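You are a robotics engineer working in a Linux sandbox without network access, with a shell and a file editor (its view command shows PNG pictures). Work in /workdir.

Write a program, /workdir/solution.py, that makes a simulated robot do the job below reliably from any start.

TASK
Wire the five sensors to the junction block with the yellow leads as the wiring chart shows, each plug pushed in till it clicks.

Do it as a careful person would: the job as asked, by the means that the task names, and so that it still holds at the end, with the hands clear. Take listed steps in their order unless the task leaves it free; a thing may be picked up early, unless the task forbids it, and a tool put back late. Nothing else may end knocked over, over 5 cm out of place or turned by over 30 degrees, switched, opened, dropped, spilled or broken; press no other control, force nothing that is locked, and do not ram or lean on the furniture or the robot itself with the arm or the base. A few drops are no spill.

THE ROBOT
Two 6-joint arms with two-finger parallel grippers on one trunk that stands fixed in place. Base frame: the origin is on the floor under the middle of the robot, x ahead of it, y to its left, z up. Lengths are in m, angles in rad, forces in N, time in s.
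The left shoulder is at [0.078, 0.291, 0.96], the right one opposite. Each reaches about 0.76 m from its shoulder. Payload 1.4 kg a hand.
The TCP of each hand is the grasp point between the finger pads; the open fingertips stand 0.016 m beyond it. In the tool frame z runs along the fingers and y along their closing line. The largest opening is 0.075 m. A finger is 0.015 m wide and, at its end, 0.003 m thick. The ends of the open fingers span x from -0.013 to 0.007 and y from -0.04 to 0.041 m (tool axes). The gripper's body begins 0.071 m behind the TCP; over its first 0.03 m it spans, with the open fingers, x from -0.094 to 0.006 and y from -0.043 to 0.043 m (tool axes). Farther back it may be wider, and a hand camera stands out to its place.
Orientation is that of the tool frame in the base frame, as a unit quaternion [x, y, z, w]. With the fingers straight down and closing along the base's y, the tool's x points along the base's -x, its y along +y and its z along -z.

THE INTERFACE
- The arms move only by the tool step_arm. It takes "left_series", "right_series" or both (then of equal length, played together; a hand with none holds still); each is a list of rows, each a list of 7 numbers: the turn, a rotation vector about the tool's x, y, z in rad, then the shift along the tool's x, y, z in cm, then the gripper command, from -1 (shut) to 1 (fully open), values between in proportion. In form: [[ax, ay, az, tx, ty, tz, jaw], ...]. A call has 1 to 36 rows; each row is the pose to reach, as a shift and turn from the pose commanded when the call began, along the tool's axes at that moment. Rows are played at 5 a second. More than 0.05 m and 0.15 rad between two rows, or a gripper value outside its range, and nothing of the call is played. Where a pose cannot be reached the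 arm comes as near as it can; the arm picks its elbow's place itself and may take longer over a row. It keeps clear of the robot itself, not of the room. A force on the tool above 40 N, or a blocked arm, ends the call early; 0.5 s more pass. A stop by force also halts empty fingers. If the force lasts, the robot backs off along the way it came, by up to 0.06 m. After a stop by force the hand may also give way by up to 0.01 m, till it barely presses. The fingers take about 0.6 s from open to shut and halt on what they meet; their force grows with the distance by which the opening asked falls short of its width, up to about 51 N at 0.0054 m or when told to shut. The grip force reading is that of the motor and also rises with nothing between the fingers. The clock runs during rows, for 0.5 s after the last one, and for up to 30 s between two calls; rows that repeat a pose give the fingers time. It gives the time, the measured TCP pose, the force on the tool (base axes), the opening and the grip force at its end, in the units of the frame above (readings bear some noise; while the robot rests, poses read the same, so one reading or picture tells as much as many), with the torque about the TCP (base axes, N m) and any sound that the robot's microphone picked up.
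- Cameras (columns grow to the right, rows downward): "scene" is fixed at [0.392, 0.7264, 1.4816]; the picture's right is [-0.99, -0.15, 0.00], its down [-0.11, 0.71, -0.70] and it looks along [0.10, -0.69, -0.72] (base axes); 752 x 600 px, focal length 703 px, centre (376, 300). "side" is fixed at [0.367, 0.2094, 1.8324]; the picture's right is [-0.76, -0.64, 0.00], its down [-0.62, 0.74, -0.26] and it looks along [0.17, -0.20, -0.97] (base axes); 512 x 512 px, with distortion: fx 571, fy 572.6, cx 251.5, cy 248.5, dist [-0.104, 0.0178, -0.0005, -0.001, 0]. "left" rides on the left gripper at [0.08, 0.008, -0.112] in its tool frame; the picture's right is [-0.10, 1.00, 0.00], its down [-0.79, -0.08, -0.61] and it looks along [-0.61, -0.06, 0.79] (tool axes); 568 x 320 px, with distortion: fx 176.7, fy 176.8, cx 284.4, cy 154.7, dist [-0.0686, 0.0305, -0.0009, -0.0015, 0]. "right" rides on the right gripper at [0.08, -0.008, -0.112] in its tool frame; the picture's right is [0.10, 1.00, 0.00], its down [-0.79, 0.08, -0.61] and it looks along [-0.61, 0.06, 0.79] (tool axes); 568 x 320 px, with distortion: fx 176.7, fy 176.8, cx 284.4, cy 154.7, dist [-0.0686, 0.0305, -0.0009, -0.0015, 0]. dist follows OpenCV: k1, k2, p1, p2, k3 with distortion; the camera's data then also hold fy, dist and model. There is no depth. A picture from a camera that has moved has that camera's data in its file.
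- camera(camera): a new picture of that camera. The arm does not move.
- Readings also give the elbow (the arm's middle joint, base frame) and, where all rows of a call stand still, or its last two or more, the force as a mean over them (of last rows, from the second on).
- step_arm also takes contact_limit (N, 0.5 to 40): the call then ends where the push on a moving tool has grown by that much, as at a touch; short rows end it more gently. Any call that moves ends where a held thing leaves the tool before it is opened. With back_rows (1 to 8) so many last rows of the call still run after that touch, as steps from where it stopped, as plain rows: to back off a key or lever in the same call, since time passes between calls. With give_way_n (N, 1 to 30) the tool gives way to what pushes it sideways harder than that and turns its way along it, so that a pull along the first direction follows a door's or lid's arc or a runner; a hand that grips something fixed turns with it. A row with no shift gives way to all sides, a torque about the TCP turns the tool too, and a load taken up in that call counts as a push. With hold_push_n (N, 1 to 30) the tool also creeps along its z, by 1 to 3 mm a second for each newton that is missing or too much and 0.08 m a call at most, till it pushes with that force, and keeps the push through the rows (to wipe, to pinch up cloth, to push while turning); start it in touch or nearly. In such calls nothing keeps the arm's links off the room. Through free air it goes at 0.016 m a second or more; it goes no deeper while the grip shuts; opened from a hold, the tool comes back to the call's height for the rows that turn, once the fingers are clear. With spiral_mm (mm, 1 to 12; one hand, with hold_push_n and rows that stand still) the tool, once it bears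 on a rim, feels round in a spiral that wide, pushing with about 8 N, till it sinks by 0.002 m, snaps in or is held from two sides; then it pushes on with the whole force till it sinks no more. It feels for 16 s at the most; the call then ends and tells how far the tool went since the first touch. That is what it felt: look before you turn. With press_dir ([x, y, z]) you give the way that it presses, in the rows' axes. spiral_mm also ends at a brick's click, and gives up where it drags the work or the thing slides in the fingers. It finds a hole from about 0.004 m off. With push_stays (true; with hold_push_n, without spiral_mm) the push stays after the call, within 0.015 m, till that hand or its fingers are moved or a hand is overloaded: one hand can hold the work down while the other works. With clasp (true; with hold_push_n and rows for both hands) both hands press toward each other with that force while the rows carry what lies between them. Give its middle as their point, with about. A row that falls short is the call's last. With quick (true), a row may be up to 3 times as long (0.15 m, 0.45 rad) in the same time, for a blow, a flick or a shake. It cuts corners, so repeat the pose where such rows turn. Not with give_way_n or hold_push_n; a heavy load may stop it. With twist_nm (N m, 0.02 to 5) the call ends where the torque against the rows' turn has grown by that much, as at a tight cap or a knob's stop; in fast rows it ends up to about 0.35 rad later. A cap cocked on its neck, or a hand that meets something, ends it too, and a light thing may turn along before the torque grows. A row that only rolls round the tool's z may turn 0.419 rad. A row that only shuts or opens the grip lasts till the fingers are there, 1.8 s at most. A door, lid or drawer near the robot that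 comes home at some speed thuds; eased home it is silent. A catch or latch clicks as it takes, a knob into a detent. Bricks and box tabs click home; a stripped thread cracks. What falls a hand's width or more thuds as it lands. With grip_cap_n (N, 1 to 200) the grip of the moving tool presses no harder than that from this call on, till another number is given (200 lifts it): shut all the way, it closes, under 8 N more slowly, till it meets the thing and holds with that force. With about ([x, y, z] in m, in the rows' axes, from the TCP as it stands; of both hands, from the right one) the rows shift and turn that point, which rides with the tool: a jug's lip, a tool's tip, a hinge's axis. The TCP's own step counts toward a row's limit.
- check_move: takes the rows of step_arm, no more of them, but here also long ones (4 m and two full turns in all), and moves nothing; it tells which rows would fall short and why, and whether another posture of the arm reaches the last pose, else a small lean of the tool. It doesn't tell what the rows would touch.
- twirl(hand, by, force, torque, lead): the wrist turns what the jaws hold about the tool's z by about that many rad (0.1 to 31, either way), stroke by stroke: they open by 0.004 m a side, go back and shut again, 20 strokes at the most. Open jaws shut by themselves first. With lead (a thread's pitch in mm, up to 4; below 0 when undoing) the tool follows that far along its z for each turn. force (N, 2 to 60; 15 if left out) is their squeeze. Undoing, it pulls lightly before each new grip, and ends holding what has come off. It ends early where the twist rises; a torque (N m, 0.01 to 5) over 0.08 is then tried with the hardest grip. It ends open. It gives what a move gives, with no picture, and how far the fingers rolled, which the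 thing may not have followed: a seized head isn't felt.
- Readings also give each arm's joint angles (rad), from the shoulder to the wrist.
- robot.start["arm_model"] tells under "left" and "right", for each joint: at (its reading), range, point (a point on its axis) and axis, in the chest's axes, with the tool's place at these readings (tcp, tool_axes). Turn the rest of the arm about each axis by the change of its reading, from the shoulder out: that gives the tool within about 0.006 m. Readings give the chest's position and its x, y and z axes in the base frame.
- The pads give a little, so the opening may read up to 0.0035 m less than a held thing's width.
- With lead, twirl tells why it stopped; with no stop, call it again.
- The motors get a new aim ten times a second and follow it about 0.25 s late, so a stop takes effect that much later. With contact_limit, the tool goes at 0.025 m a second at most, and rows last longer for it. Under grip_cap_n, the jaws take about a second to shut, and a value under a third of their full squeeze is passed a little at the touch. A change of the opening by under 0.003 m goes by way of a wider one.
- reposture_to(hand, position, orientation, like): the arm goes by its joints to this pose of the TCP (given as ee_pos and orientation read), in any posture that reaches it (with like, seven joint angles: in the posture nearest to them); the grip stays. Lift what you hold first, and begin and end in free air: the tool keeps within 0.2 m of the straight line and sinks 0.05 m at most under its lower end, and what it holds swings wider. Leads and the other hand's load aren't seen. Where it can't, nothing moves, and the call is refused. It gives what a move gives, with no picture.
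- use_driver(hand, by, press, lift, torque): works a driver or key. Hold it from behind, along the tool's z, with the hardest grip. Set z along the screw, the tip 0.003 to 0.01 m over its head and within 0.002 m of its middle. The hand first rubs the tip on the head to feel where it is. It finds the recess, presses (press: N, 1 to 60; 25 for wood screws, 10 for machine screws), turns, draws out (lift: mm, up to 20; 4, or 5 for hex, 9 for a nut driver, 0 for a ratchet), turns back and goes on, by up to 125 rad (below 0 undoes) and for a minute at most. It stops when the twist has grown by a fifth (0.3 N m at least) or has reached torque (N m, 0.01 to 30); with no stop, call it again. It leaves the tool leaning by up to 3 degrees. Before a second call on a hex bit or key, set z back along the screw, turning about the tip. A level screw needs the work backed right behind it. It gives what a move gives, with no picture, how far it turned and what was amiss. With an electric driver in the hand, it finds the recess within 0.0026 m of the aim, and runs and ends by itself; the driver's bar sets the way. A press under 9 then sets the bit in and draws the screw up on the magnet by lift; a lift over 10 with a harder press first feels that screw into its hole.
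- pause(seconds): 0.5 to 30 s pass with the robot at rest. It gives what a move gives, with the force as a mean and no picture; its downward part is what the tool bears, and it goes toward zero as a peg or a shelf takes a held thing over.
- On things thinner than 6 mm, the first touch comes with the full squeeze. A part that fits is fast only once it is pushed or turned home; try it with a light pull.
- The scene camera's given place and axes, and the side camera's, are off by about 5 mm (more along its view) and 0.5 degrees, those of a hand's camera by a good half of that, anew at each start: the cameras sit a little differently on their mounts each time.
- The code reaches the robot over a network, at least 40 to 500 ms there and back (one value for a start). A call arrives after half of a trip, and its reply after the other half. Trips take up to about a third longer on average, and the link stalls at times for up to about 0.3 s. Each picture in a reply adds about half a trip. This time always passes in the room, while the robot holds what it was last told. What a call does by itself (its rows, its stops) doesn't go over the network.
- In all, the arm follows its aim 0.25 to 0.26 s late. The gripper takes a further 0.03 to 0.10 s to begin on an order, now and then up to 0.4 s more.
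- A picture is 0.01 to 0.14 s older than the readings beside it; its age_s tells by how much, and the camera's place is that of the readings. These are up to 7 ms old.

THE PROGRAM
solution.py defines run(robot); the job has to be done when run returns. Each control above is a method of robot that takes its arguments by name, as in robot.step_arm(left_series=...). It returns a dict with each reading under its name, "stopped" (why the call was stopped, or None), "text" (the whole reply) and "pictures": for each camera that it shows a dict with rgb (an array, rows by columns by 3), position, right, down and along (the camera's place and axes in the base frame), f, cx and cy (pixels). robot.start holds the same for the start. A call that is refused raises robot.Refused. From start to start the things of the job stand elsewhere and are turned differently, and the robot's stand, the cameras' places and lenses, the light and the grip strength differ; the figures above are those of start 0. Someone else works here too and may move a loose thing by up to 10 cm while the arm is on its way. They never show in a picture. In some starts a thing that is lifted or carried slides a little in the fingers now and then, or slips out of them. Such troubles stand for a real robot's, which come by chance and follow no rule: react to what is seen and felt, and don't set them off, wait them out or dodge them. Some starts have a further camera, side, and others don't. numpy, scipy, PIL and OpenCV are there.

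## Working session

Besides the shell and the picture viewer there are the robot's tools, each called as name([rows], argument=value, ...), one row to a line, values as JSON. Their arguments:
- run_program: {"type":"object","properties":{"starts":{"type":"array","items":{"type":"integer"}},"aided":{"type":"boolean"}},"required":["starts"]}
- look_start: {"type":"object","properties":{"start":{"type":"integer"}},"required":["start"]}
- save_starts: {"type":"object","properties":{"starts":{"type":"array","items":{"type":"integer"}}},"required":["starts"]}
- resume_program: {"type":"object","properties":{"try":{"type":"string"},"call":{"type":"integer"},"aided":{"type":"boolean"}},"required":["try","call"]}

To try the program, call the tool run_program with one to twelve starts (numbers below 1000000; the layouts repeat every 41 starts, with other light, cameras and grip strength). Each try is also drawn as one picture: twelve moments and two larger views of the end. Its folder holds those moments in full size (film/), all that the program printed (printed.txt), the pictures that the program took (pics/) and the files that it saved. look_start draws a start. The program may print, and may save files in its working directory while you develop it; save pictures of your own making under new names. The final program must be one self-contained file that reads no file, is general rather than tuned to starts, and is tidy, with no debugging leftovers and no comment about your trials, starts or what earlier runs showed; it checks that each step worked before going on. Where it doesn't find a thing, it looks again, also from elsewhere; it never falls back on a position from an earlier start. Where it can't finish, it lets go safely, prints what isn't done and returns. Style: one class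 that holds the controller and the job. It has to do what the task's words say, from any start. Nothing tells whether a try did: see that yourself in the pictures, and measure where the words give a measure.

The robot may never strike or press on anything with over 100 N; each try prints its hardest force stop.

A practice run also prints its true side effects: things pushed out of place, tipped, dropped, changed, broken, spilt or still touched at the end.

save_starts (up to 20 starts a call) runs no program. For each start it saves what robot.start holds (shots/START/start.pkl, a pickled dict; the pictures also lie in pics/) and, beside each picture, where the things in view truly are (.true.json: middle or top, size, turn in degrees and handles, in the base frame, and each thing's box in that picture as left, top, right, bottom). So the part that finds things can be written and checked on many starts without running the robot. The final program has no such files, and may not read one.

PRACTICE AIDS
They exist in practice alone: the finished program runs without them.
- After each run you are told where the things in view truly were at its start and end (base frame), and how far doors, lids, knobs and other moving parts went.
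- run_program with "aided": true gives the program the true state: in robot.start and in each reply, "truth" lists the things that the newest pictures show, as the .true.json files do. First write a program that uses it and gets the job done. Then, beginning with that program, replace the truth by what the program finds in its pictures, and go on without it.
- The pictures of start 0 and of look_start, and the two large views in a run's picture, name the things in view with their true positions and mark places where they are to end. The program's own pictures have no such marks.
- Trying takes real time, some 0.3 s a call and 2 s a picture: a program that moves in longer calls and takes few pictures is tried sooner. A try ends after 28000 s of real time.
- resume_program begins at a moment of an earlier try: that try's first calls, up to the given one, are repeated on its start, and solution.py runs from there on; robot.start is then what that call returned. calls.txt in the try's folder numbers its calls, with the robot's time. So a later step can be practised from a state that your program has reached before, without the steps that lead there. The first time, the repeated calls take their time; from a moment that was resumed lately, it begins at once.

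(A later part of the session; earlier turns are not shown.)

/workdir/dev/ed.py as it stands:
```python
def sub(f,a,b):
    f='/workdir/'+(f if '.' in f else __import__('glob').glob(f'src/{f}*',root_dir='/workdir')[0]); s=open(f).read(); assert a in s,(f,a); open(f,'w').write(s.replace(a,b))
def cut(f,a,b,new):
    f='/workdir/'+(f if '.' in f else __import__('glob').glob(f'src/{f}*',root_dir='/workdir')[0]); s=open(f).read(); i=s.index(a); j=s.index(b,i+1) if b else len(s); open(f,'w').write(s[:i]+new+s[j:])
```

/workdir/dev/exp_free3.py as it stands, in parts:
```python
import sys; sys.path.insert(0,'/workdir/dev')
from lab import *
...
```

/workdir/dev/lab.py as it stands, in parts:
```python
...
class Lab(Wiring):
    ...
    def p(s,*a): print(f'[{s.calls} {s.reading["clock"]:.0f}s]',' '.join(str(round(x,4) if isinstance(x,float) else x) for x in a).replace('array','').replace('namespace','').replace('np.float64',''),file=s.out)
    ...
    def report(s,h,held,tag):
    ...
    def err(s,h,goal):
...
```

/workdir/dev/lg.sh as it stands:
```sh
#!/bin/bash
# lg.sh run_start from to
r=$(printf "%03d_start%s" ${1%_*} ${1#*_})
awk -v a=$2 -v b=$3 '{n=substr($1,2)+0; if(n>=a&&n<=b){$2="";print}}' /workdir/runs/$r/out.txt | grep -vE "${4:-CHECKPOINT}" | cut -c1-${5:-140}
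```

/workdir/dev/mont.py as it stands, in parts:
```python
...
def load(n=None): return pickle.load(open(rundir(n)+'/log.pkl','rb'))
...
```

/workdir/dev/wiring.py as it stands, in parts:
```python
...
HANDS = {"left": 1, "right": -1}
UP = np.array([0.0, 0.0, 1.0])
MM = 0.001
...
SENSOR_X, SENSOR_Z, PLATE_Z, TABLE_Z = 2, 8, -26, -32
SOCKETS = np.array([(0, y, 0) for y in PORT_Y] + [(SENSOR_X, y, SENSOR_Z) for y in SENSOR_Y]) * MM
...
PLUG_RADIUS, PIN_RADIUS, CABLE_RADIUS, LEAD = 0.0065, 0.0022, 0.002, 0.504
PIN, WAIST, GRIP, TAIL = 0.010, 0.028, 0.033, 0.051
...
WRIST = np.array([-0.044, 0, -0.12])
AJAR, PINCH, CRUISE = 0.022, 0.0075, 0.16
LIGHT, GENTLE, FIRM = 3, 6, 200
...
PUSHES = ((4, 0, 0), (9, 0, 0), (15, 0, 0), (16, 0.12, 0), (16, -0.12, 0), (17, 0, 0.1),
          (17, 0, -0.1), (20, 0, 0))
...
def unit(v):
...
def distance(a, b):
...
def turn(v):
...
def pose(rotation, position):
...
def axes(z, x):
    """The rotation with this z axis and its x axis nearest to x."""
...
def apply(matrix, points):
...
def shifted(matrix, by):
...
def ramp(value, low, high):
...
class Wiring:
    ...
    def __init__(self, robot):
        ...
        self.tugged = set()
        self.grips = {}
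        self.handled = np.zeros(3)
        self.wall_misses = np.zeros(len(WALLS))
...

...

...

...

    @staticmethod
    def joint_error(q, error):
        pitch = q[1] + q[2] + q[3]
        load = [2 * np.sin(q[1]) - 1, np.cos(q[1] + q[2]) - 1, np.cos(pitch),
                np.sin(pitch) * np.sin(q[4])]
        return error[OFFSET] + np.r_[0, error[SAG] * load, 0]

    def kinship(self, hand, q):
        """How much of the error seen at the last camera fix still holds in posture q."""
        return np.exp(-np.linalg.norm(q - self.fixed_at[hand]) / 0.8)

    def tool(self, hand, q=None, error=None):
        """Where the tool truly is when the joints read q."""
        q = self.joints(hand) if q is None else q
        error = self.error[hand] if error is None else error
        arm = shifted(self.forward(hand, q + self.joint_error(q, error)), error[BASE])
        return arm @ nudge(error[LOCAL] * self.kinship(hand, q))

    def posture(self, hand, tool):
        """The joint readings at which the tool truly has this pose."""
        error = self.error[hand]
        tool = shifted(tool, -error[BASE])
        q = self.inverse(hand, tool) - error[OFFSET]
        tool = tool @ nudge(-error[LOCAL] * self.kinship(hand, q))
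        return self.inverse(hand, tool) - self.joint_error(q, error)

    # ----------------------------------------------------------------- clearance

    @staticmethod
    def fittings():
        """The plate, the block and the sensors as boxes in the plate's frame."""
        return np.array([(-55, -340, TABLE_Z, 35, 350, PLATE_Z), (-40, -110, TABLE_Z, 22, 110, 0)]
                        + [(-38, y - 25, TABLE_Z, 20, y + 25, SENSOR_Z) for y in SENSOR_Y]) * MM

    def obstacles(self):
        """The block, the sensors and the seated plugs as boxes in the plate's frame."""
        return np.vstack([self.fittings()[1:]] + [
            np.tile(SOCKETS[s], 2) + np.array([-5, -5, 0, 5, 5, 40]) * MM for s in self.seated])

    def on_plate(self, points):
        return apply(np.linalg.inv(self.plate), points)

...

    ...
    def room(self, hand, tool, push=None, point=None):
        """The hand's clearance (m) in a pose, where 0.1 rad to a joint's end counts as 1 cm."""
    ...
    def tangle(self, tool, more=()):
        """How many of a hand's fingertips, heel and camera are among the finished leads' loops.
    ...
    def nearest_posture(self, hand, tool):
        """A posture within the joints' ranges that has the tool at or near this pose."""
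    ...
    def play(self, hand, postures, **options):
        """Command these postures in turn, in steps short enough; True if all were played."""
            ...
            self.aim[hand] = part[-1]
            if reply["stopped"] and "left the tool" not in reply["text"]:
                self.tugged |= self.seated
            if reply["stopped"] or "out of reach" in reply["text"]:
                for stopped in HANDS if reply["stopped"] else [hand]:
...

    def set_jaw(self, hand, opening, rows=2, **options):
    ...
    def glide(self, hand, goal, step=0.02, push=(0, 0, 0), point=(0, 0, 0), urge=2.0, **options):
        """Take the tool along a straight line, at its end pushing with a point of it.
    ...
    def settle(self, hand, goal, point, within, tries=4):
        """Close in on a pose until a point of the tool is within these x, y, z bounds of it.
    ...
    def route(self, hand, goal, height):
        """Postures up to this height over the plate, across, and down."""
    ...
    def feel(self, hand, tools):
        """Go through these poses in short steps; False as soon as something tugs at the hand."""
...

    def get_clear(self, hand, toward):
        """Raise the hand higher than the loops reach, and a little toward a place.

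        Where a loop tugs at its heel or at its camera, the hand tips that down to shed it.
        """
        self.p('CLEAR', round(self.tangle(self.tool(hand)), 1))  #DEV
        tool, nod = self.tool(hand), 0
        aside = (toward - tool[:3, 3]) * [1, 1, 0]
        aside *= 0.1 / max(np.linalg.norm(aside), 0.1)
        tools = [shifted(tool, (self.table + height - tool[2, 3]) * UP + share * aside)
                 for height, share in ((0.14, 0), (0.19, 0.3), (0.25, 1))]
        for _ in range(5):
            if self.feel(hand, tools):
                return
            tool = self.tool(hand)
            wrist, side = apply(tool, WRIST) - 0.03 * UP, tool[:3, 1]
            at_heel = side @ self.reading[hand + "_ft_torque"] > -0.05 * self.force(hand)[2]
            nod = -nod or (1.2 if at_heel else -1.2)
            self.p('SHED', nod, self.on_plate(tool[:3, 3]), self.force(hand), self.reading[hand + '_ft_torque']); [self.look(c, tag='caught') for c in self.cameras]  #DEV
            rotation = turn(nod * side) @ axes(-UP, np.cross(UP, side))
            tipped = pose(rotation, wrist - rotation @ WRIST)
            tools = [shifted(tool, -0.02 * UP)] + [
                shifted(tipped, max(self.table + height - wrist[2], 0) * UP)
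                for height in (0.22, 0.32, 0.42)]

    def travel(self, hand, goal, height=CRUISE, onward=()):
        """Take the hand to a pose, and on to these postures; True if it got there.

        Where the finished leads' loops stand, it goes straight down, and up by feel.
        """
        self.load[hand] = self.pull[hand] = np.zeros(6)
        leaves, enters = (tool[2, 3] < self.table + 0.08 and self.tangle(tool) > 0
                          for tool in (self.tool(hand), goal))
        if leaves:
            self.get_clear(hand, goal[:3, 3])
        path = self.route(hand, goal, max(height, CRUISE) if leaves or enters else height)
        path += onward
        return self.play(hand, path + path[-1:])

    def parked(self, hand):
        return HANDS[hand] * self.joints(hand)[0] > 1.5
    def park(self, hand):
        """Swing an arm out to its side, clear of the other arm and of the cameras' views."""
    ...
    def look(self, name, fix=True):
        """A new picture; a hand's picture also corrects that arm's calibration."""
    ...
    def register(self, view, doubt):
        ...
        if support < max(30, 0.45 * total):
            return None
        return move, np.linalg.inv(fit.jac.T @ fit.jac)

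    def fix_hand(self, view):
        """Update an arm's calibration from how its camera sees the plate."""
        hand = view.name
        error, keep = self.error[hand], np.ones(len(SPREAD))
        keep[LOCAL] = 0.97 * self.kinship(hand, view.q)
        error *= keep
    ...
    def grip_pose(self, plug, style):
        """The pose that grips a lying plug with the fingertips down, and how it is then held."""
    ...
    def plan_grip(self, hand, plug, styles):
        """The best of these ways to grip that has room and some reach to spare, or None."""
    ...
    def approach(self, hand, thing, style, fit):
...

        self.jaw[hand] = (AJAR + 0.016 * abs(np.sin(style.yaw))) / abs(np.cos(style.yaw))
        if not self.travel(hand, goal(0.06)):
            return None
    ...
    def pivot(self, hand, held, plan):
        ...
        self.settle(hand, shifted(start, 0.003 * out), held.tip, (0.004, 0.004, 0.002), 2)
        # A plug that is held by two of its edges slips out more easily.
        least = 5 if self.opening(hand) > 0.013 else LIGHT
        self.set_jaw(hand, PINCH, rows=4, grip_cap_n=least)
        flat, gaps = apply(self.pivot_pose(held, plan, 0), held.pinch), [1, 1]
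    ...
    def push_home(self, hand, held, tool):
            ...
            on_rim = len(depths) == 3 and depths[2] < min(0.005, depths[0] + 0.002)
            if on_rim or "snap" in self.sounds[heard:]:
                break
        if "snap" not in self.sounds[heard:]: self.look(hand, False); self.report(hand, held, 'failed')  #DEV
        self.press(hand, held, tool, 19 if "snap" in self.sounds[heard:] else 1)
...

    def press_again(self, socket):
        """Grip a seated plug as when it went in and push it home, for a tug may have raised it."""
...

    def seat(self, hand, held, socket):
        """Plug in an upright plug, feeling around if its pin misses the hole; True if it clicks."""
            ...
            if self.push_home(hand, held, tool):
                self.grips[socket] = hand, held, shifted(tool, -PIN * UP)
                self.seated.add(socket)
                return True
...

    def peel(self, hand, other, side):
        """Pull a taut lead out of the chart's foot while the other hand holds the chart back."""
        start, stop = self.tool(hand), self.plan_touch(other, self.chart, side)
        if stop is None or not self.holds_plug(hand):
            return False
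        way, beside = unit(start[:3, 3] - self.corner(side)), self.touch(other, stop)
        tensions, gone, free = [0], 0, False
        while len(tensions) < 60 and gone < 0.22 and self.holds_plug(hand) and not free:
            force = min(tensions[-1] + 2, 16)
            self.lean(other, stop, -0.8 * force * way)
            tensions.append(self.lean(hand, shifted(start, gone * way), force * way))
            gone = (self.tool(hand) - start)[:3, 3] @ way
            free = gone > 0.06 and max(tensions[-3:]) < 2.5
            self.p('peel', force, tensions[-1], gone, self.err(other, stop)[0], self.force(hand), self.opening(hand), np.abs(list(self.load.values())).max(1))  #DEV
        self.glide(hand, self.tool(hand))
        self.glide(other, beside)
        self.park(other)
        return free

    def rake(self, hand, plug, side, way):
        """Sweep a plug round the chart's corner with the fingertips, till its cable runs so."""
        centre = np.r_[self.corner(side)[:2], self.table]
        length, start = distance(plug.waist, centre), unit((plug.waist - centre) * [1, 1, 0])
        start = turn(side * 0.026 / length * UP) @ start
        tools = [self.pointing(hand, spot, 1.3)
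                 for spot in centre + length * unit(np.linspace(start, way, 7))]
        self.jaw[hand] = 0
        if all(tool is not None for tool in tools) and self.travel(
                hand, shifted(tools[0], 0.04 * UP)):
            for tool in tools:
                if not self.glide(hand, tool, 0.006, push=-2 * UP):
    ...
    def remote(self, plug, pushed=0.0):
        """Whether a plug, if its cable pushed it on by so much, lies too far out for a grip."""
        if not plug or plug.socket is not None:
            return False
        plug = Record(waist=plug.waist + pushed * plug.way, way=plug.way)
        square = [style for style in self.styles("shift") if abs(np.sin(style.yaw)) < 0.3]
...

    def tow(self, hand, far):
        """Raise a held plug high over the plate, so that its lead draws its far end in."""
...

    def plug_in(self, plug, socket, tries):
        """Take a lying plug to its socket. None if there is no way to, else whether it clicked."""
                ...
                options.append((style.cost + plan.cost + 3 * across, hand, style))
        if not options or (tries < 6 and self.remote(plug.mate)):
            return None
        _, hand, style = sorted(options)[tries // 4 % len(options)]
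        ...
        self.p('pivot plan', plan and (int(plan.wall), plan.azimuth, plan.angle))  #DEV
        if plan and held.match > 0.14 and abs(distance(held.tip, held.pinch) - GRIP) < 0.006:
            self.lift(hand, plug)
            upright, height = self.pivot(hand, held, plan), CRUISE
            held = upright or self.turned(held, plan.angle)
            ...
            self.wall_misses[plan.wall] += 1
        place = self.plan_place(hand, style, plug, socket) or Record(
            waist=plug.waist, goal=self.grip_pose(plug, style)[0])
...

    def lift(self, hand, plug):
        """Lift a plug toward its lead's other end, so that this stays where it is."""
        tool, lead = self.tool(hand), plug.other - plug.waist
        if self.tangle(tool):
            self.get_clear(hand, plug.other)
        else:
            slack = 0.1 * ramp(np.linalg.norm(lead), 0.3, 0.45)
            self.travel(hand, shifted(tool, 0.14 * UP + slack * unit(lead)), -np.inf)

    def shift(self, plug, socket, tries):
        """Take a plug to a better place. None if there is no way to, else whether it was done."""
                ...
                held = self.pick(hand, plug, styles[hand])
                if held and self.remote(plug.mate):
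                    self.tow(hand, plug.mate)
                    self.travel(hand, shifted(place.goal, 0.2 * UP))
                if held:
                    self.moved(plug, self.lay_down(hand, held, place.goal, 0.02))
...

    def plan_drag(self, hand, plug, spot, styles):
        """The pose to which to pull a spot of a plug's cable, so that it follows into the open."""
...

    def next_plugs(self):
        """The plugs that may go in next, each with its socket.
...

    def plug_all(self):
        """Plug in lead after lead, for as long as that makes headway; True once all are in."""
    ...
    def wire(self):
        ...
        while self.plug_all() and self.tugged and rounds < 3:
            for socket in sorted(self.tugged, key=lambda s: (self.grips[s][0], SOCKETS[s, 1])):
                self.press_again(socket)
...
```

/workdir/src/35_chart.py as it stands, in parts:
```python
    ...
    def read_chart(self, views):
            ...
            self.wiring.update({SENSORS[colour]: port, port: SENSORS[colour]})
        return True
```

View /workdir/tmp/m.png

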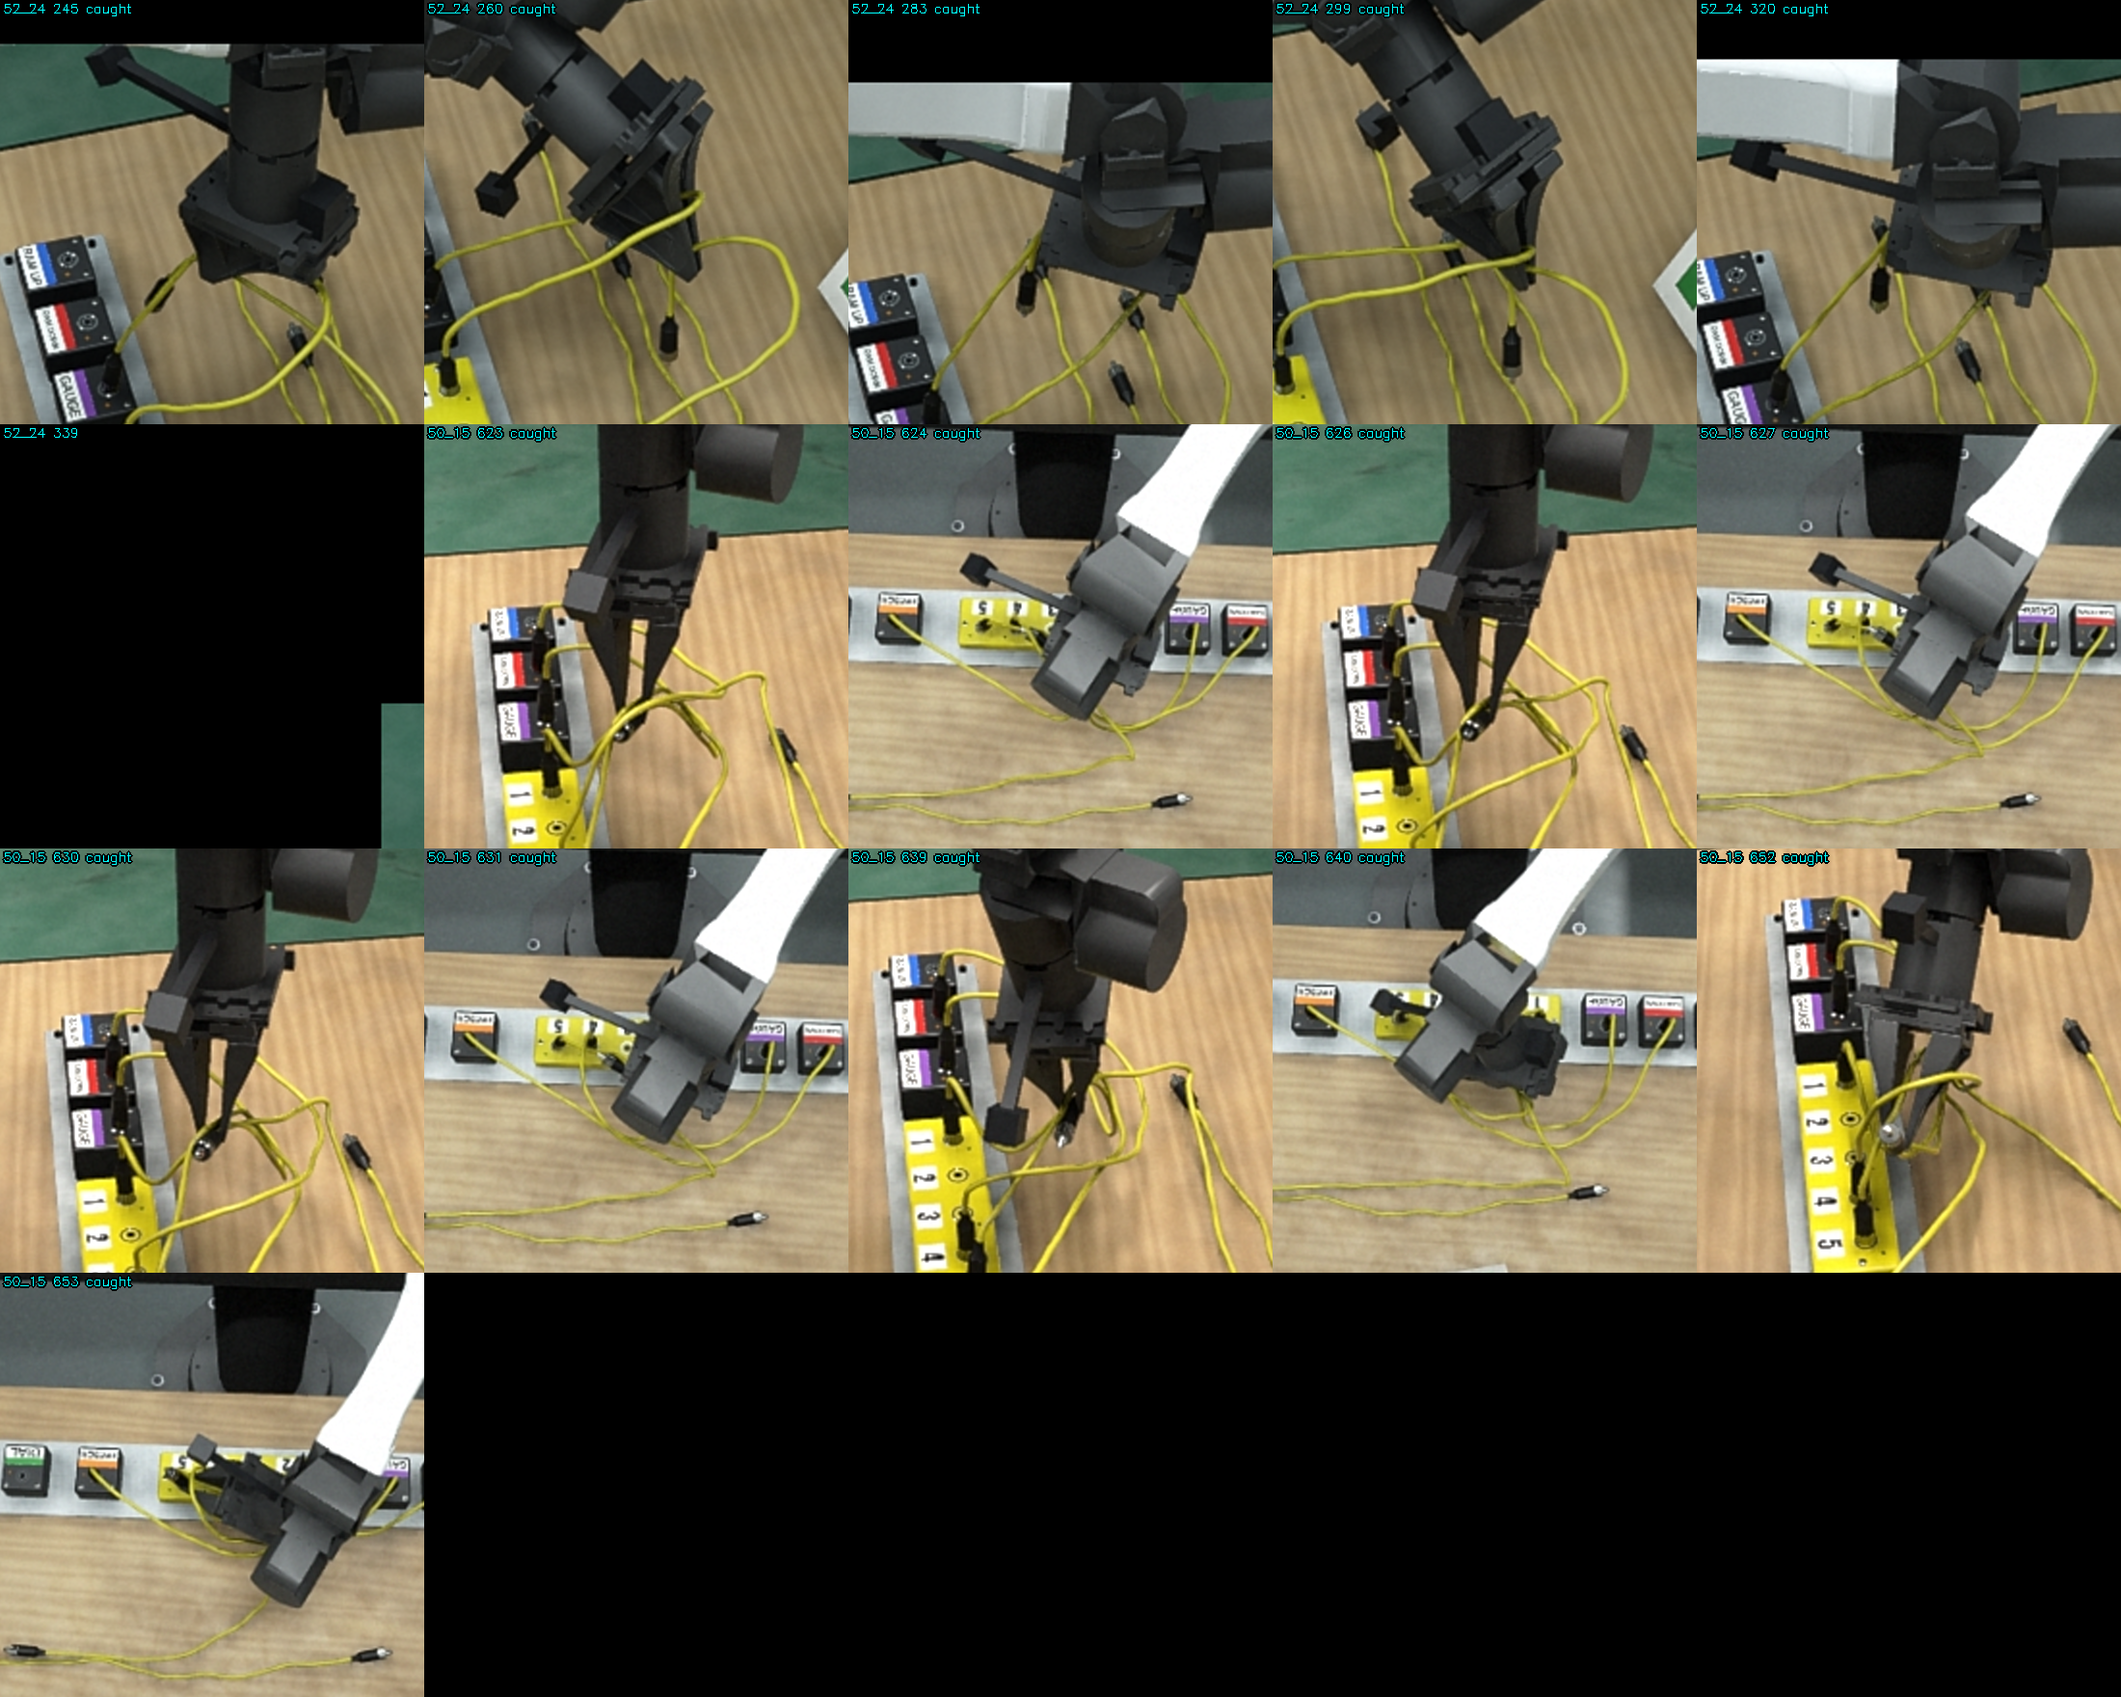

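```bash
cd /workdir; cp -r src src_bak_052; cat > tmp/e3.py <<'E'
import sys; sys.path.insert(0,'/workdir/dev')
from ed import *
sub('00','''        self.grips = {}
''','')
# --- motion
sub('20','''            if reply["stopped"] and "left the tool" not in reply["text"]:
                self.tugged |= self.seated
''','')
cut('20','    def get_clear(','    def parked(','''    def get_clear(self, hand, toward):
        """Raise the hand higher than the loops reach, and a little toward a place.

        Where a loop tugs at its heel or at its camera, the hand tips that down to shed it. A loop
        that stays lies between the fingers: then the hand lets go again, and this gives False.
        """
        self.p('CLEAR', round(self.tangle(self.tool(hand)), 1))  #DEV
        start, nod, jaw = self.tool(hand), 0, self.jaw[hand]
        aside = (toward - start[:3, 3]) * [1, 1, 0]
        aside *= 0.1 / max(np.linalg.norm(aside), 0.1)
        tools = rising = [shifted(start, (self.table + height - start[2, 3]) * UP + share * aside)
                          for height, share in ((0.14, 0), (0.19, 0.3), (0.25, 1))]
        for _ in range(6):
            if self.feel(hand, tools):
                break
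            if nod and self.jaw[hand] < AJAR:
                self.p('TRAPPED'); [self.look(c, tag='trapped') for c in self.cameras]  #DEV
                self.play(hand, self.route(hand, start, -np.inf))
                self.set_jaw(hand, AJAR)
                tools, nod = rising, 0
                continue
            tool = self.tool(hand)
            wrist, side = apply(tool, WRIST) - 0.03 * UP, tool[:3, 1]
            at_heel = side @ self.reading[hand + "_ft_torque"] > -0.05 * self.force(hand)[2]
            nod = -nod or (1.2 if at_heel else -1.2)
            self.p('SHED', nod, self.on_plate(tool[:3, 3]), self.force(hand), self.reading[hand + '_ft_torque']); [self.look(c, tag='caught') for c in self.cameras]  #DEV
            rotation = turn(nod * side) @ axes(-UP, np.cross(UP, side))
            tipped = pose(rotation, wrist - rotation @ WRIST)
            self.play(hand, [self.nearest_posture(hand, shifted(tool, -0.02 * UP))])
            tools = [shifted(tipped, max(self.table + height - wrist[2], 0) * UP)
                     for height in (0.22, 0.32, 0.42)]
        return self.jaw[hand] == jaw

    def travel(self, hand, goal, height=CRUISE, onward=()):
        """Take the hand to a pose, and on to these postures; True if it got there.

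        Where the finished leads' loops stand, it goes straight down, and up by feel.
        """
        self.load[hand] = self.pull[hand] = np.zeros(6)
        leaves, enters = (tool[2, 3] < self.table + 0.08 and self.tangle(tool) > 0
                          for tool in (self.tool(hand), goal))
        if leaves and not self.get_clear(hand, goal[:3, 3]):
            return False
        path = self.route(hand, goal, max(height, CRUISE) if leaves or enters else height)
        path += onward
        arrived = self.play(hand, path + path[-1:])
        if not arrived:
            self.tugged |= self.seated
        return arrived

''')
# --- picking
sub('50','''        self.jaw[hand] = (AJAR + 0.016 * abs(np.sin(style.yaw))) / abs(np.cos(style.yaw))
        if not''','''        # Shut, the fingers pass the loops without getting one between them.
        wide = (AJAR + 0.016 * abs(np.sin(style.yaw))) / abs(np.cos(style.yaw))
        self.jaw[hand] = 0 if self.seated else wide
        if not''')
sub('50','''                return None
            self.glide(hand, goal(height))
        if (self.jaw[hand] - AJAR) * abs(style.lean) > 0.003:
            # Wide open, the lower finger of a leaning hand meets the table too early.
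            self.lower(hand, goal((self.jaw[hand] - AJAR) * abs(style.lean) / 2))
''','''                return None
            if height < 0.02 and self.jaw[hand] < wide:
                self.set_jaw(hand, wide, rows=1, grip_cap_n=FIRM)
            self.glide(hand, goal(height))
        if (wide - AJAR) * abs(style.lean) > 0.003:
            # Wide open, the lower finger of a leaning hand meets the table too early.
            self.lower(hand, goal((wide - AJAR) * abs(style.lean) / 2))
''')
sub('50','''        least = 5 if self.opening(hand) > 0.013 else LIGHT
''','''        least = min(LIGHT + 2 * (self.opening(hand) > 0.013) + float(self.wall_misses.sum()), GENTLE)
''')
sub('50','''        # A plug that is held by two of its edges slips out more easily.
''','''        # The grip is harder on a plug that is held by two of its edges, and after misses.
''')
sub('50','''            if on_rim or "snap" in self.sounds[heard:]:
                break
''','''            if on_rim or "snap" in self.sounds[heard:] or not self.holds_plug(hand):
                break
''')
cut('50','    def press_again(','    def seat(','')
sub('50','''                self.grips[socket] = hand, held, shifted(tool, -PIN * UP)
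''','')
sub('50','''                return True
            self.glide(hand, shifted(self.tool(hand), 0.02 * UP), 0.005)
        return False
''','''                return True
            if not self.holds_plug(hand):
                # The plug may have stayed half in its socket.
                self.p('HALFIN')  #DEV
                self.let_go(hand)
                if self.regrip(hand, held, shifted(tool, -PIN * UP)):
                    self.draw_out(hand, held, tool)
                break
            self.glide(hand, shifted(self.tool(hand), 0.02 * UP), 0.005)
        return False

    def plan_regrip(self, socket, side):
        """How to grip a seated plug, if possible with the hand nearer to a place; or None."""
        lying = Record(waist=apply(self.plate, [0.1, 0, TABLE_Z * MM + PLUG_RADIUS]),
                       way=self.plate[:3, 0])
        picked = self.grip_pose(lying, self.styles("plug")[0])[1]
        for hand, angle in itertools.product(
                sorted(HANDS, key=lambda hand: distance(self.links[hand].foot, side)),
                (0.4, 0.25, 0.6)):
            held = self.turned(picked, angle)
            plan = self.plan_seat(hand, held, socket)
            if plan:
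                return hand, held, self.holding(held, self.mouth(socket) - PIN * UP, plan.azimuth)
        return None

    def regrip(self, hand, held, tool):
        """Grip a plug that stands in a socket, in this pose; True if it is held."""
        self.park(max(HANDS, key=lambda other: other != hand))
        self.jaw[hand] = AJAR
        if not self.travel(hand, shifted(tool, 0.05 * UP)):
            return False
        for height in (0.03, 0):
            self.look(hand)
            self.glide(hand, shifted(tool, height * UP), 0.01)
            self.settle(hand, shifted(tool, height * UP), held.pinch, 0.002, 2)
        self.p('around', *self.err(hand, tool), self.force(hand))  #DEV
        self.set_jaw(hand, 0, rows=4, grip_cap_n=FIRM)
        self.p('gripped', self.opening(hand), *self.err(hand, tool), self.force(hand))  #DEV
        return self.opening(hand) > 0.011

    def draw_out(self, hand, held, tool):
        """Pull the held plug out of its socket, rocking it; True once it is out."""
        low = apply(self.tool(hand), held.tip)[2]
        out = any(self.press(hand, held, tool, -force, *rock) > low + 0.015
                  for force, *rock in PUSHES[1:])
        self.glide(hand, self.tool(hand), urge=1)
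        return out and self.holds_plug(hand)

    def press_again(self, socket):
        """Push a seated plug home once more, for a tug may have raised it."""
        grip = self.plan_regrip(socket, self.mouth(socket))
        if grip:
            self.at_mouth = self.mouth(socket); self.p('AGAIN', socket, grip[0])  #DEV
            if self.regrip(*grip):
                self.tugged.remove(socket)
                for push in PUSHES[3:]:
                    self.press(*grip, *push)
            self.let_go(grip[0])
            self.get_clear(grip[0], self.mouth(socket))
''')
sub('70','''key=lambda s: (self.grips[s][0], SOCKETS[s, 1])''','''key=lambda s: SOCKETS[s, 1]''')
# --- job
cut('70','    def tow(','    def plug_in(','')
sub('70','''        if plan and held.match > 0.14 and abs(distance(held.tip, held.pinch) - GRIP) < 0.006:
            self.lift(hand, plug)
''','''        well = held.match > 0.14 and abs(distance(held.tip, held.pinch) - GRIP) < 0.006
        if plan and well and self.lift(hand, plug):
''')
sub('70','''        if not options or (tries < 6 and self.remote(plug.mate)):
''','''        if not options:
''')
cut('70','    def lift(','    def shift(','''    def lift(self, hand, plug):
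        """Lift a plug toward its lead's other end, so that this stays put; True if it came up."""
        tool, lead = self.tool(hand), plug.other - plug.waist
        if self.tangle(tool):
            return self.get_clear(hand, plug.other)
        slack = 0.1 * ramp(np.linalg.norm(lead), 0.3, 0.45)
        self.travel(hand, shifted(tool, 0.14 * UP + slack * unit(lead)), -np.inf)
        return self.holds_plug(hand)

''')
sub('70','''                if held and self.remote(plug.mate):
                    self.tow(hand, plug.mate)
                    self.travel(hand, shifted(place.goal, 0.2 * UP))
''','')
sub('70','''    def plan_drag(''','''    def hanging(self, hand, spot, height):
        """The pose so high over a spot, with the fingers as steep as the arm allows."""
        out = unit((spot - self.links[hand].foot) * [1, 1, 0])
        tools = [pose(axes(out * np.cos(pitch) - UP * np.sin(pitch), -out - UP), spot + height * UP)
                 for pitch in np.linspace(1, 0, 11)]
        return next((tool for tool in tools if self.room(hand, tool) > 0.005), tools[-1])

    def hoist(self, hand, plug, spot):
        """Raise a lead by one end till the plug at its other end hangs free, and set that down."""
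        self.p('hoist', self.on_plate(spot))  #DEV
        if self.get_clear(hand, spot):
            top = self.hanging(hand, spot, LEAD + 0.02)
            if self.feel(hand, [self.tool(hand, q) for q in self.route(hand, top, -np.inf)]):
                self.look('scene', tag='top')  #DEV
                self.travel(hand, self.hanging(hand, spot, 0.75 * LEAD))
                self.look('scene', tag='down')  #DEV
                self.moved(plug, spot)

    def rehang(self, plug, socket, tries):
        """Move a plug by hanging it from its mate. None if there is no way to, else if it went."""
        if plug.tied or not plug.mate:
            return plug.mate and self.replug(plug, socket)
        mate, plain = plug.mate, self.styles("plug")[0]
        styles = {hand: self.plan_grip(hand, mate, self.styles("shift", tries)) for hand in HANDS}
        for hand in sorted((hand for hand in HANDS if styles[hand]), key=lambda h: styles[h].cost):
            places = (self.plan_place(hand, plain, plug, socket),
                      self.plan_place(hand, styles[hand], mate, self.wiring[socket]))
            if all(places):
                self.p('REHANG', self.on_plate(plug.waist), hand, self.on_plate(mate.waist), self.on_plate(places[1].waist))  #DEV
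                held = self.pick(hand, mate, styles[hand])
                if held:
                    self.hoist(hand, plug, places[0].waist)
                    self.moved(mate, self.lay_down(hand, held, places[1].goal, 0.02))
                return bool(held)
        return None

    def replug(self, plug, socket):
        """Hang a plug from its seated mate, which comes out of its socket for that time."""
        port = plug.mate.socket
        grip = self.plan_regrip(port, self.mouth(socket))
        place = grip and self.plan_place(grip[0], self.styles("plug")[0], plug, socket)
        if not place:
            return None
        hand, held, _ = grip
        self.at_mouth = self.mouth(port); self.p('REPLUG', self.on_plate(plug.waist), hand, port)  #DEV
        if self.regrip(*grip) and self.draw_out(*grip):
            self.seated.remove(port)
            self.sounds = []
            self.hoist(hand, plug, place.waist)
            self.report(hand, held, 'drawn')  #DEV
            if not self.seat(hand, held, port):
                plug.mate.way, plug.mate.other = -self.plate[:3, 0], plug.waist
                self.put_aside(hand, held, self.styles("plug")[0], plug.mate, port, CRUISE)
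                return False
        self.let_go(hand)
        return plug.waist is place.waist

    def plan_drag(''')
cut('70','''        place = self.plan_place(hand, style, plug, socket) or Record(''','    def lift(','''        self.put_aside(hand, held, style, plug, socket, height)
        return False

    def put_aside(self, hand, held, style, plug, socket, height):
        """Lay down a plug that did not go in, ready for another try."""
        place = self.plan_place(hand, style, plug, socket)
        goal = place.goal if place else self.grip_pose(plug, style)[0]
        self.p('ASIDE', self.on_plate(goal[:3, 3]), self.opening(hand))  #DEV
        self.moved(plug, self.lay_down(hand, held, goal, height))

''')
cut('70','    def next_plugs(','    def plug_all(','''    @staticmethod
    def mate_of(end, guess):
        """An end's mate, or in the guessed place a stand-in for one that isn't seen."""
        return end.mate or Record(waist=guess, way=np.zeros(3), socket=None, real=False, mate=end,
                                  other=end.waist, tied=end.socket is not None)

    def next_plugs(self):
        """The plugs that may go in next, each with its socket.

        A begun lead is finished first. Then follows a lead with a hidden end, the lead that was
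        moved last, for it lies on top, or else the one nearest to the block.
        """
        plugs = [end for end in self.layout.ends if end.real and end.socket is None]
        begun = [(end, self.wiring[end.socket]) for end in self.layout.ends
                 if end.socket is not None]
        if begun or not plugs:
            ends = [(self.mate_of(end, self.mouth(socket)), socket) for end, socket in begun]
            return [end for end in ends if end[0].socket is None]
        plugs.sort(key=lambda plug: (not plug.mate) * np.sign(plug.doubt - 5)
                   + np.sum(np.abs(self.on_plate([plug.waist, plug.other])) @ [1, 0.25, 0])
                   + 10 * distance([plug.waist, plug.other], self.handled).min(initial=0.05))
        first, sensor = plugs[0], self.next_sensor(plugs)
        lead = sorted((first, self.mate_of(first, first.waist - LEAD * first.way)),
                      key=lambda plug: plug.waist[1] * SOCKETS[sensor, 1])
        return list(zip(lead, (self.wiring[sensor], sensor)))

    def steps_before(self, plug, last, tries):
        """What should be done to a plug before anything more of its lead is plugged in."""
        if not plug.real:
            return [self.rehang] if plug.tied or tries < 6 else []
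        if plug.tied:
            # Where it is unclear which plug ends a begun lead, laying it apart helps to tell.
            unclear = plug.mate.margin < 4 - tries / 4
            return [self.shift, self.rehang][tries > 1:] if unclear else []
        if tries < 6 and self.remote(plug):
            return [self.rehang]
        return [self.shift] if tries < 6 and last and self.remote(plug, pushed=0.12) else []

    def advance(self, tries, failures):
        """Do one step toward the next click; True if it worked. Failures change the order."""
        ends = self.next_plugs()[::-1 if failures // 6 % 2 else 1]
        first = (None, None, self.shift, self.rehang, self.drag)[failures % 5]
        order = sorted((self.plug_in, self.shift, self.rehang, self.drag),
                       key=lambda step: step != first)
        steps = [(step, end) for end in ends
                 for step in self.steps_before(end[0], end is ends[-1], tries)]
        steps += [(step, end) for end in ends if end[0].real for step in order]
        for step, (plug, socket) in steps:
            done = step(plug, socket, tries)
            if done is not None:
                return done
        return False

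''')
sub('70','''        if not plug or plug.socket is not None:
            return False
''','')
# --- the chart's foot
cut('65','    def peel(','    def rake(','''    def peel(self, hand, other, side):
        """Pull a taut lead out of the chart's foot while the other hand holds the chart back.

        True once it is out, None if the chart has slid from under the fingertips, else False.
        """
        start, stop = self.tool(hand), self.plan_touch(other, self.chart, side)
        if stop is None:
            return False
        corner, beside = self.corner(side), self.touch(other, stop)
        course = unit(self.chart[:3, :3] @ [-0.3 * side, -0.14, 1])
        tensions, tool, free = [0], start, False
        while (free is False and len(tensions) < 70 and self.holds_plug(hand)
               and self.room(hand, tool) > -0.005):
            force = min(tensions[-1] + 2, 16) * unit(tool[:3, 3] - corner)
            self.lean(other, stop, -0.8 * force)
            tensions.append(self.lean(hand, tool, force))
            gone = (self.tool(hand) - start)[:3, 3] @ course
            tool = shifted(start, gone * course)
            self.p('peel', np.linalg.norm(force), tensions[-1], gone, self.err(other, stop)[0], self.force(hand), self.opening(hand), self.room(hand, tool))  #DEV
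            if len(tensions) > 6 and max(tensions[-3:]) < 2:
                free = True
            elif len(tensions) % 4 == 0:
                self.follow_chart()
                if abs((self.corner(side) - corner) @ self.chart[:3, 0]) > 0.012:
                    free = None
        self.glide(hand, self.tool(hand))
        self.glide(other, beside)
        return free

''')
E
python tmp/e3.py; cat src/35_chart.py | sed -n 1,78p; cat dev/exp_free3.py; dev/lg.sh 50_86 120 175 'follow|look|pick' 120 | tail -12;  dev/lg.sh 50_19 200 260 'follow|look|pick' 100 | grep peel | tail -8
```

```text
    # ------------------------------------------------------------ the wiring chart

    def cards(self, places):
        """The chart's poses for rows of x and y on the plate's axes, and its turn."""
        poses = np.tile(np.eye(4), (len(places), 1, 1))
        poses[:, :3, :3] = turn(places * UP) @ axes((-np.cos(CARD_LEAN), 0, np.sin(CARD_LEAN)),
                                                    (0, -1, 0))
        poses[:, :3, 3] = places * [1, 1, 0] + (TABLE_Z + 4) * MM * UP
        return self.plate @ poses

    def fit_chart(self, views, place, spread, draws):
        """The place near this one where the chart's colours best match the views, and how well."""
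        marks = [(SQUARE_X + d, d, 0) for d in (-10, 0, 10)] + [(x, 0, 2) for x in (-201, 170)]
        marks += [(DIGIT_X + 17 * a, 11 * b, 1) for a in (1, -1) for b in (1, -1)]
        marks = np.array([(x, y + d, kind) for x, d, kind in marks for y in ROW_Y])
        kinds, points = np.eye(3)[marks[:, 2]], marks * [MM, MM, 0]
        maps = [self.colour_maps(view.rgb) for view in views]
        maps = [blur(np.dstack([m[:YELLOW].max(0), m[YELLOW], 0.3 * m[WHITE]]), 1.5) for m in maps]

        def score(offsets):
            cards = self.cards(place + offsets)
            world = points @ cards[:, :3, :3].transpose(0, 2, 1) + cards[:, None, :3, 3]
            seen = sum(sample(m, project(view, world)) for m, view in zip(maps, views))
            return np.sqrt((seen * kinds).sum(2) / len(views)).mean(1)

        offsets, match = self.climb(score, spread, draws)
        return place + offsets, match

    def follow_chart(self):
        """Find the chart again with the fixed cameras, in case it has moved."""
        views = [self.look(name) for name in self.cameras]
        for spread, draws in (([0.03, 0.03, 0.12], 1500), ([0.15, 0.15, 0.8], 30000)):
            place, match = self.fit_chart(views, self.chart_place, spread, draws)
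            if match > 0.5:
                self.chart, self.chart_place = self.cards(place[None])[0], place
                self.p('follow', np.round(1000 * (place - self.place0)), round(match, 2))  #DEV
                return
        self.p('chart lost', match)  #DEV

    def read_rows(self, view, card):
        """For each row of the chart, how well it shows each colour and each digit."""
        patch = np.stack(np.meshgrid(np.arange(-20, 21), np.arange(-22, 23), [0]), -1)[:, :, 0]
        glyphs = [blur(cv2.polylines(np.zeros((35, 27), np.float32), [np.add(digit, (13, 17))],
                                     False, 1, 5), 1.5) for digit in DIGITS]
        palette = np.log(np.array(list(COLOURS.values())[:YELLOW]) + 10)
        maps, votes = self.colour_maps(view.rgb), np.zeros((2, len(ROW_Y), 5))
        for row, y in enumerate(ROW_Y):
            square = project(view, apply(card, (0.3 * patch + (SQUARE_X, y, 0)) * MM))
            if sample(maps[:YELLOW].max(0), square).min() > 0.2:
                tint = np.log(sample(view.rgb, square).mean((0, 1)) + 10)
                votes[0, row] = np.exp(-(tint - palette).var(1) / 0.1)
            field = project(view, apply(card, (patch + (DIGIT_X, y, 0)) * MM))
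            ink = -sample(view.rgb[..., :2].mean(2), field, np.nan)
            if np.isfinite(ink).all() and sample(maps[YELLOW], field).mean() > 0.25:
                fits = np.array([cv2.matchTemplate(ink, glyph, cv2.TM_CCOEFF_NORMED).max()
                                 for glyph in glyphs])
                votes[1, row] = ramp(fits.max(), 0.7, 0.9) * np.exp(25 * (fits - fits.max()))
        return votes

    def read_chart(self, views):
        """Find the chart and read which sensor goes to which port; True if beyond doubt."""
        place, match = self.fit_chart(views, np.array([0.35, 0, 0]), [0.2, 0.3, 0.45], 30000)
        votes = np.zeros((2, len(ROW_Y), 5))
        for view in views:
            seen, _ = self.fit_chart([view], place, [0.015, 0.015, 0.04], 500)
            votes += self.read_rows(view, self.cards(seen[None])[0])
        orders = np.array(list(itertools.permutations(range(5))))
        totals = votes[:, np.arange(5), orders].sum(2)
        self.p('chart', place, match, np.diff(np.sort(totals)[:, -2:]).ravel(), *orders[totals.argmax(1)])  #DEV
        if np.diff(np.sort(totals)[:, -2:]).min() < 0.6:
            return False
        self.chart = self.chart_home = self.cards(place[None])[0]
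        self.chart_place = place
        self.place0 = place  #DEV
        for colour, port in orders[totals.argmax(1)].T.tolist():
            self.wiring.update({SENSORS[colour]: port, port: SENSORS[colour]})
        return True
import sys; sys.path.insert(0,'/workdir/dev')
from lab import *
def job(w):
    w.prepare(); w.free_leads(); w.inspect(); w.follow_chart()
run=guarded(job)
[130  peel 6.9731 6.1307 0.0027 [1. 1.6 0.4] [ 1.3 2.3 -3.6] 0.0128 [0.0612 0.0609]
[134  peel 8.1307 7.7105 0.0033 [ 0.1 4.4 -0.2] [ 9. 4.1 -4.1] 0.0128 [0.0713 0.071 ]
[138  peel 9.7105 8.8252 0.0046 [ 0.6 5.1 -0.2] [ 7.9 3.7 -3.6] 0.0128 [0.0852 0.0848]
[142  peel 10.8252 10.174 0.0056 [0.9 5.8 0.2] [ 6.2 3.4 -4.5] 0.0128 [0.095 0.0946]
[146  peel 12.174 9.9777 0.0089 [ 5. 18.1 -2.1] [ 8. 4.7 -4.7] 0.0128 [0.1068 0.1064]
[150  peel 11.9777 10.9396 0.0105 [ 4.8 18.1 -3. ] [ 7.8 3.6 -3.6] 0.0128 [0.1051 0.1047]
[154  peel 12.9396 10.6964 0.0139 [ 5.5 18.8 -3.2] [ 5.6 4.5 -3.6] 0.0128 [0.1135 0.1132]
[158  peel 12.6964 10.1529 0.0178 [ 6.3 22.6 -1.9] [ 6.1 4.2 -4. ] 0.0128 [0.1114 0.1111]
[162  peel 12.1529 9.9045 0.0212 [ 6.3 22.7 -2.2] [ 8.6 4.4 -3.3] 0.0128 [0.1066 0.1064]
[166  peel 11.9045 10.4955 0.0233 [ 7.7 24.6 -3.5] [ 9.5 4.3 -4.7] 0.0128 [0.1044 0.1043]
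[170  peel 12.4955 10.5967 0.0262 [ 8.2 24.6 -2.3] [ 8.2 3.9 -3.9] 0.0128 [0.1096 0.1095]
[174  peel 12.5967 10.7519 0.029 [ 8.7 25.5 -2.8] [10.4 5.9 -5.6] 0.0128 [0.1105 0.1105]
[231  peel 4.8189 3.5527 0.0306 [ 3.6 -3.8 0.3] [ 3.5 -0.7 -1.2] 0.0128 [0.0531 0.0464]
[235  peel 5.5527 3.8859 0.0345 [ 3.7 -5.2 -0.1] [ 0.7 -1.9 -2.6] 0.0128 [0.0608 0.0535]
[239  peel 5.8859 4.7389 0.0372 [ 3.7 -5.2 -0.3] [ 5.7 -2.5 -1.4] 0.0128 [0.0641 0.0567]
[243  peel 6.7389 5.2602 0.0406 [ 4.3 -5.2 -0.5] [ 5.4 -3.2 -3.4] 0.0128 [0.073 0.0649]
[247  peel 7.2602 5.6982 0.0442 [ 4.5 -5.2 -0.6] [ 6.9 -2.7 -4.7] 0.0128 [0.0782 0.0699]
[251  peel 7.6982 6.397 0.0472 [ 4.7 -4.5 -0.2] [ 6.6 -2. -3.8] 0.0128 [0.0824 0.0741]
[255  peel 8.397 7.2171 0.0499 [ 4.9 -4.5 -0.8] [ 6.2 -2.6 -3.1] 0.0128 [0.0894 0.0809]
[259  peel 9.2171 7.9342 0.0528 [ 5.3 -5.2 -0.9] [ 7.3 -3.2 -6.3] 0.0128 [0.0976 0.0888]
```

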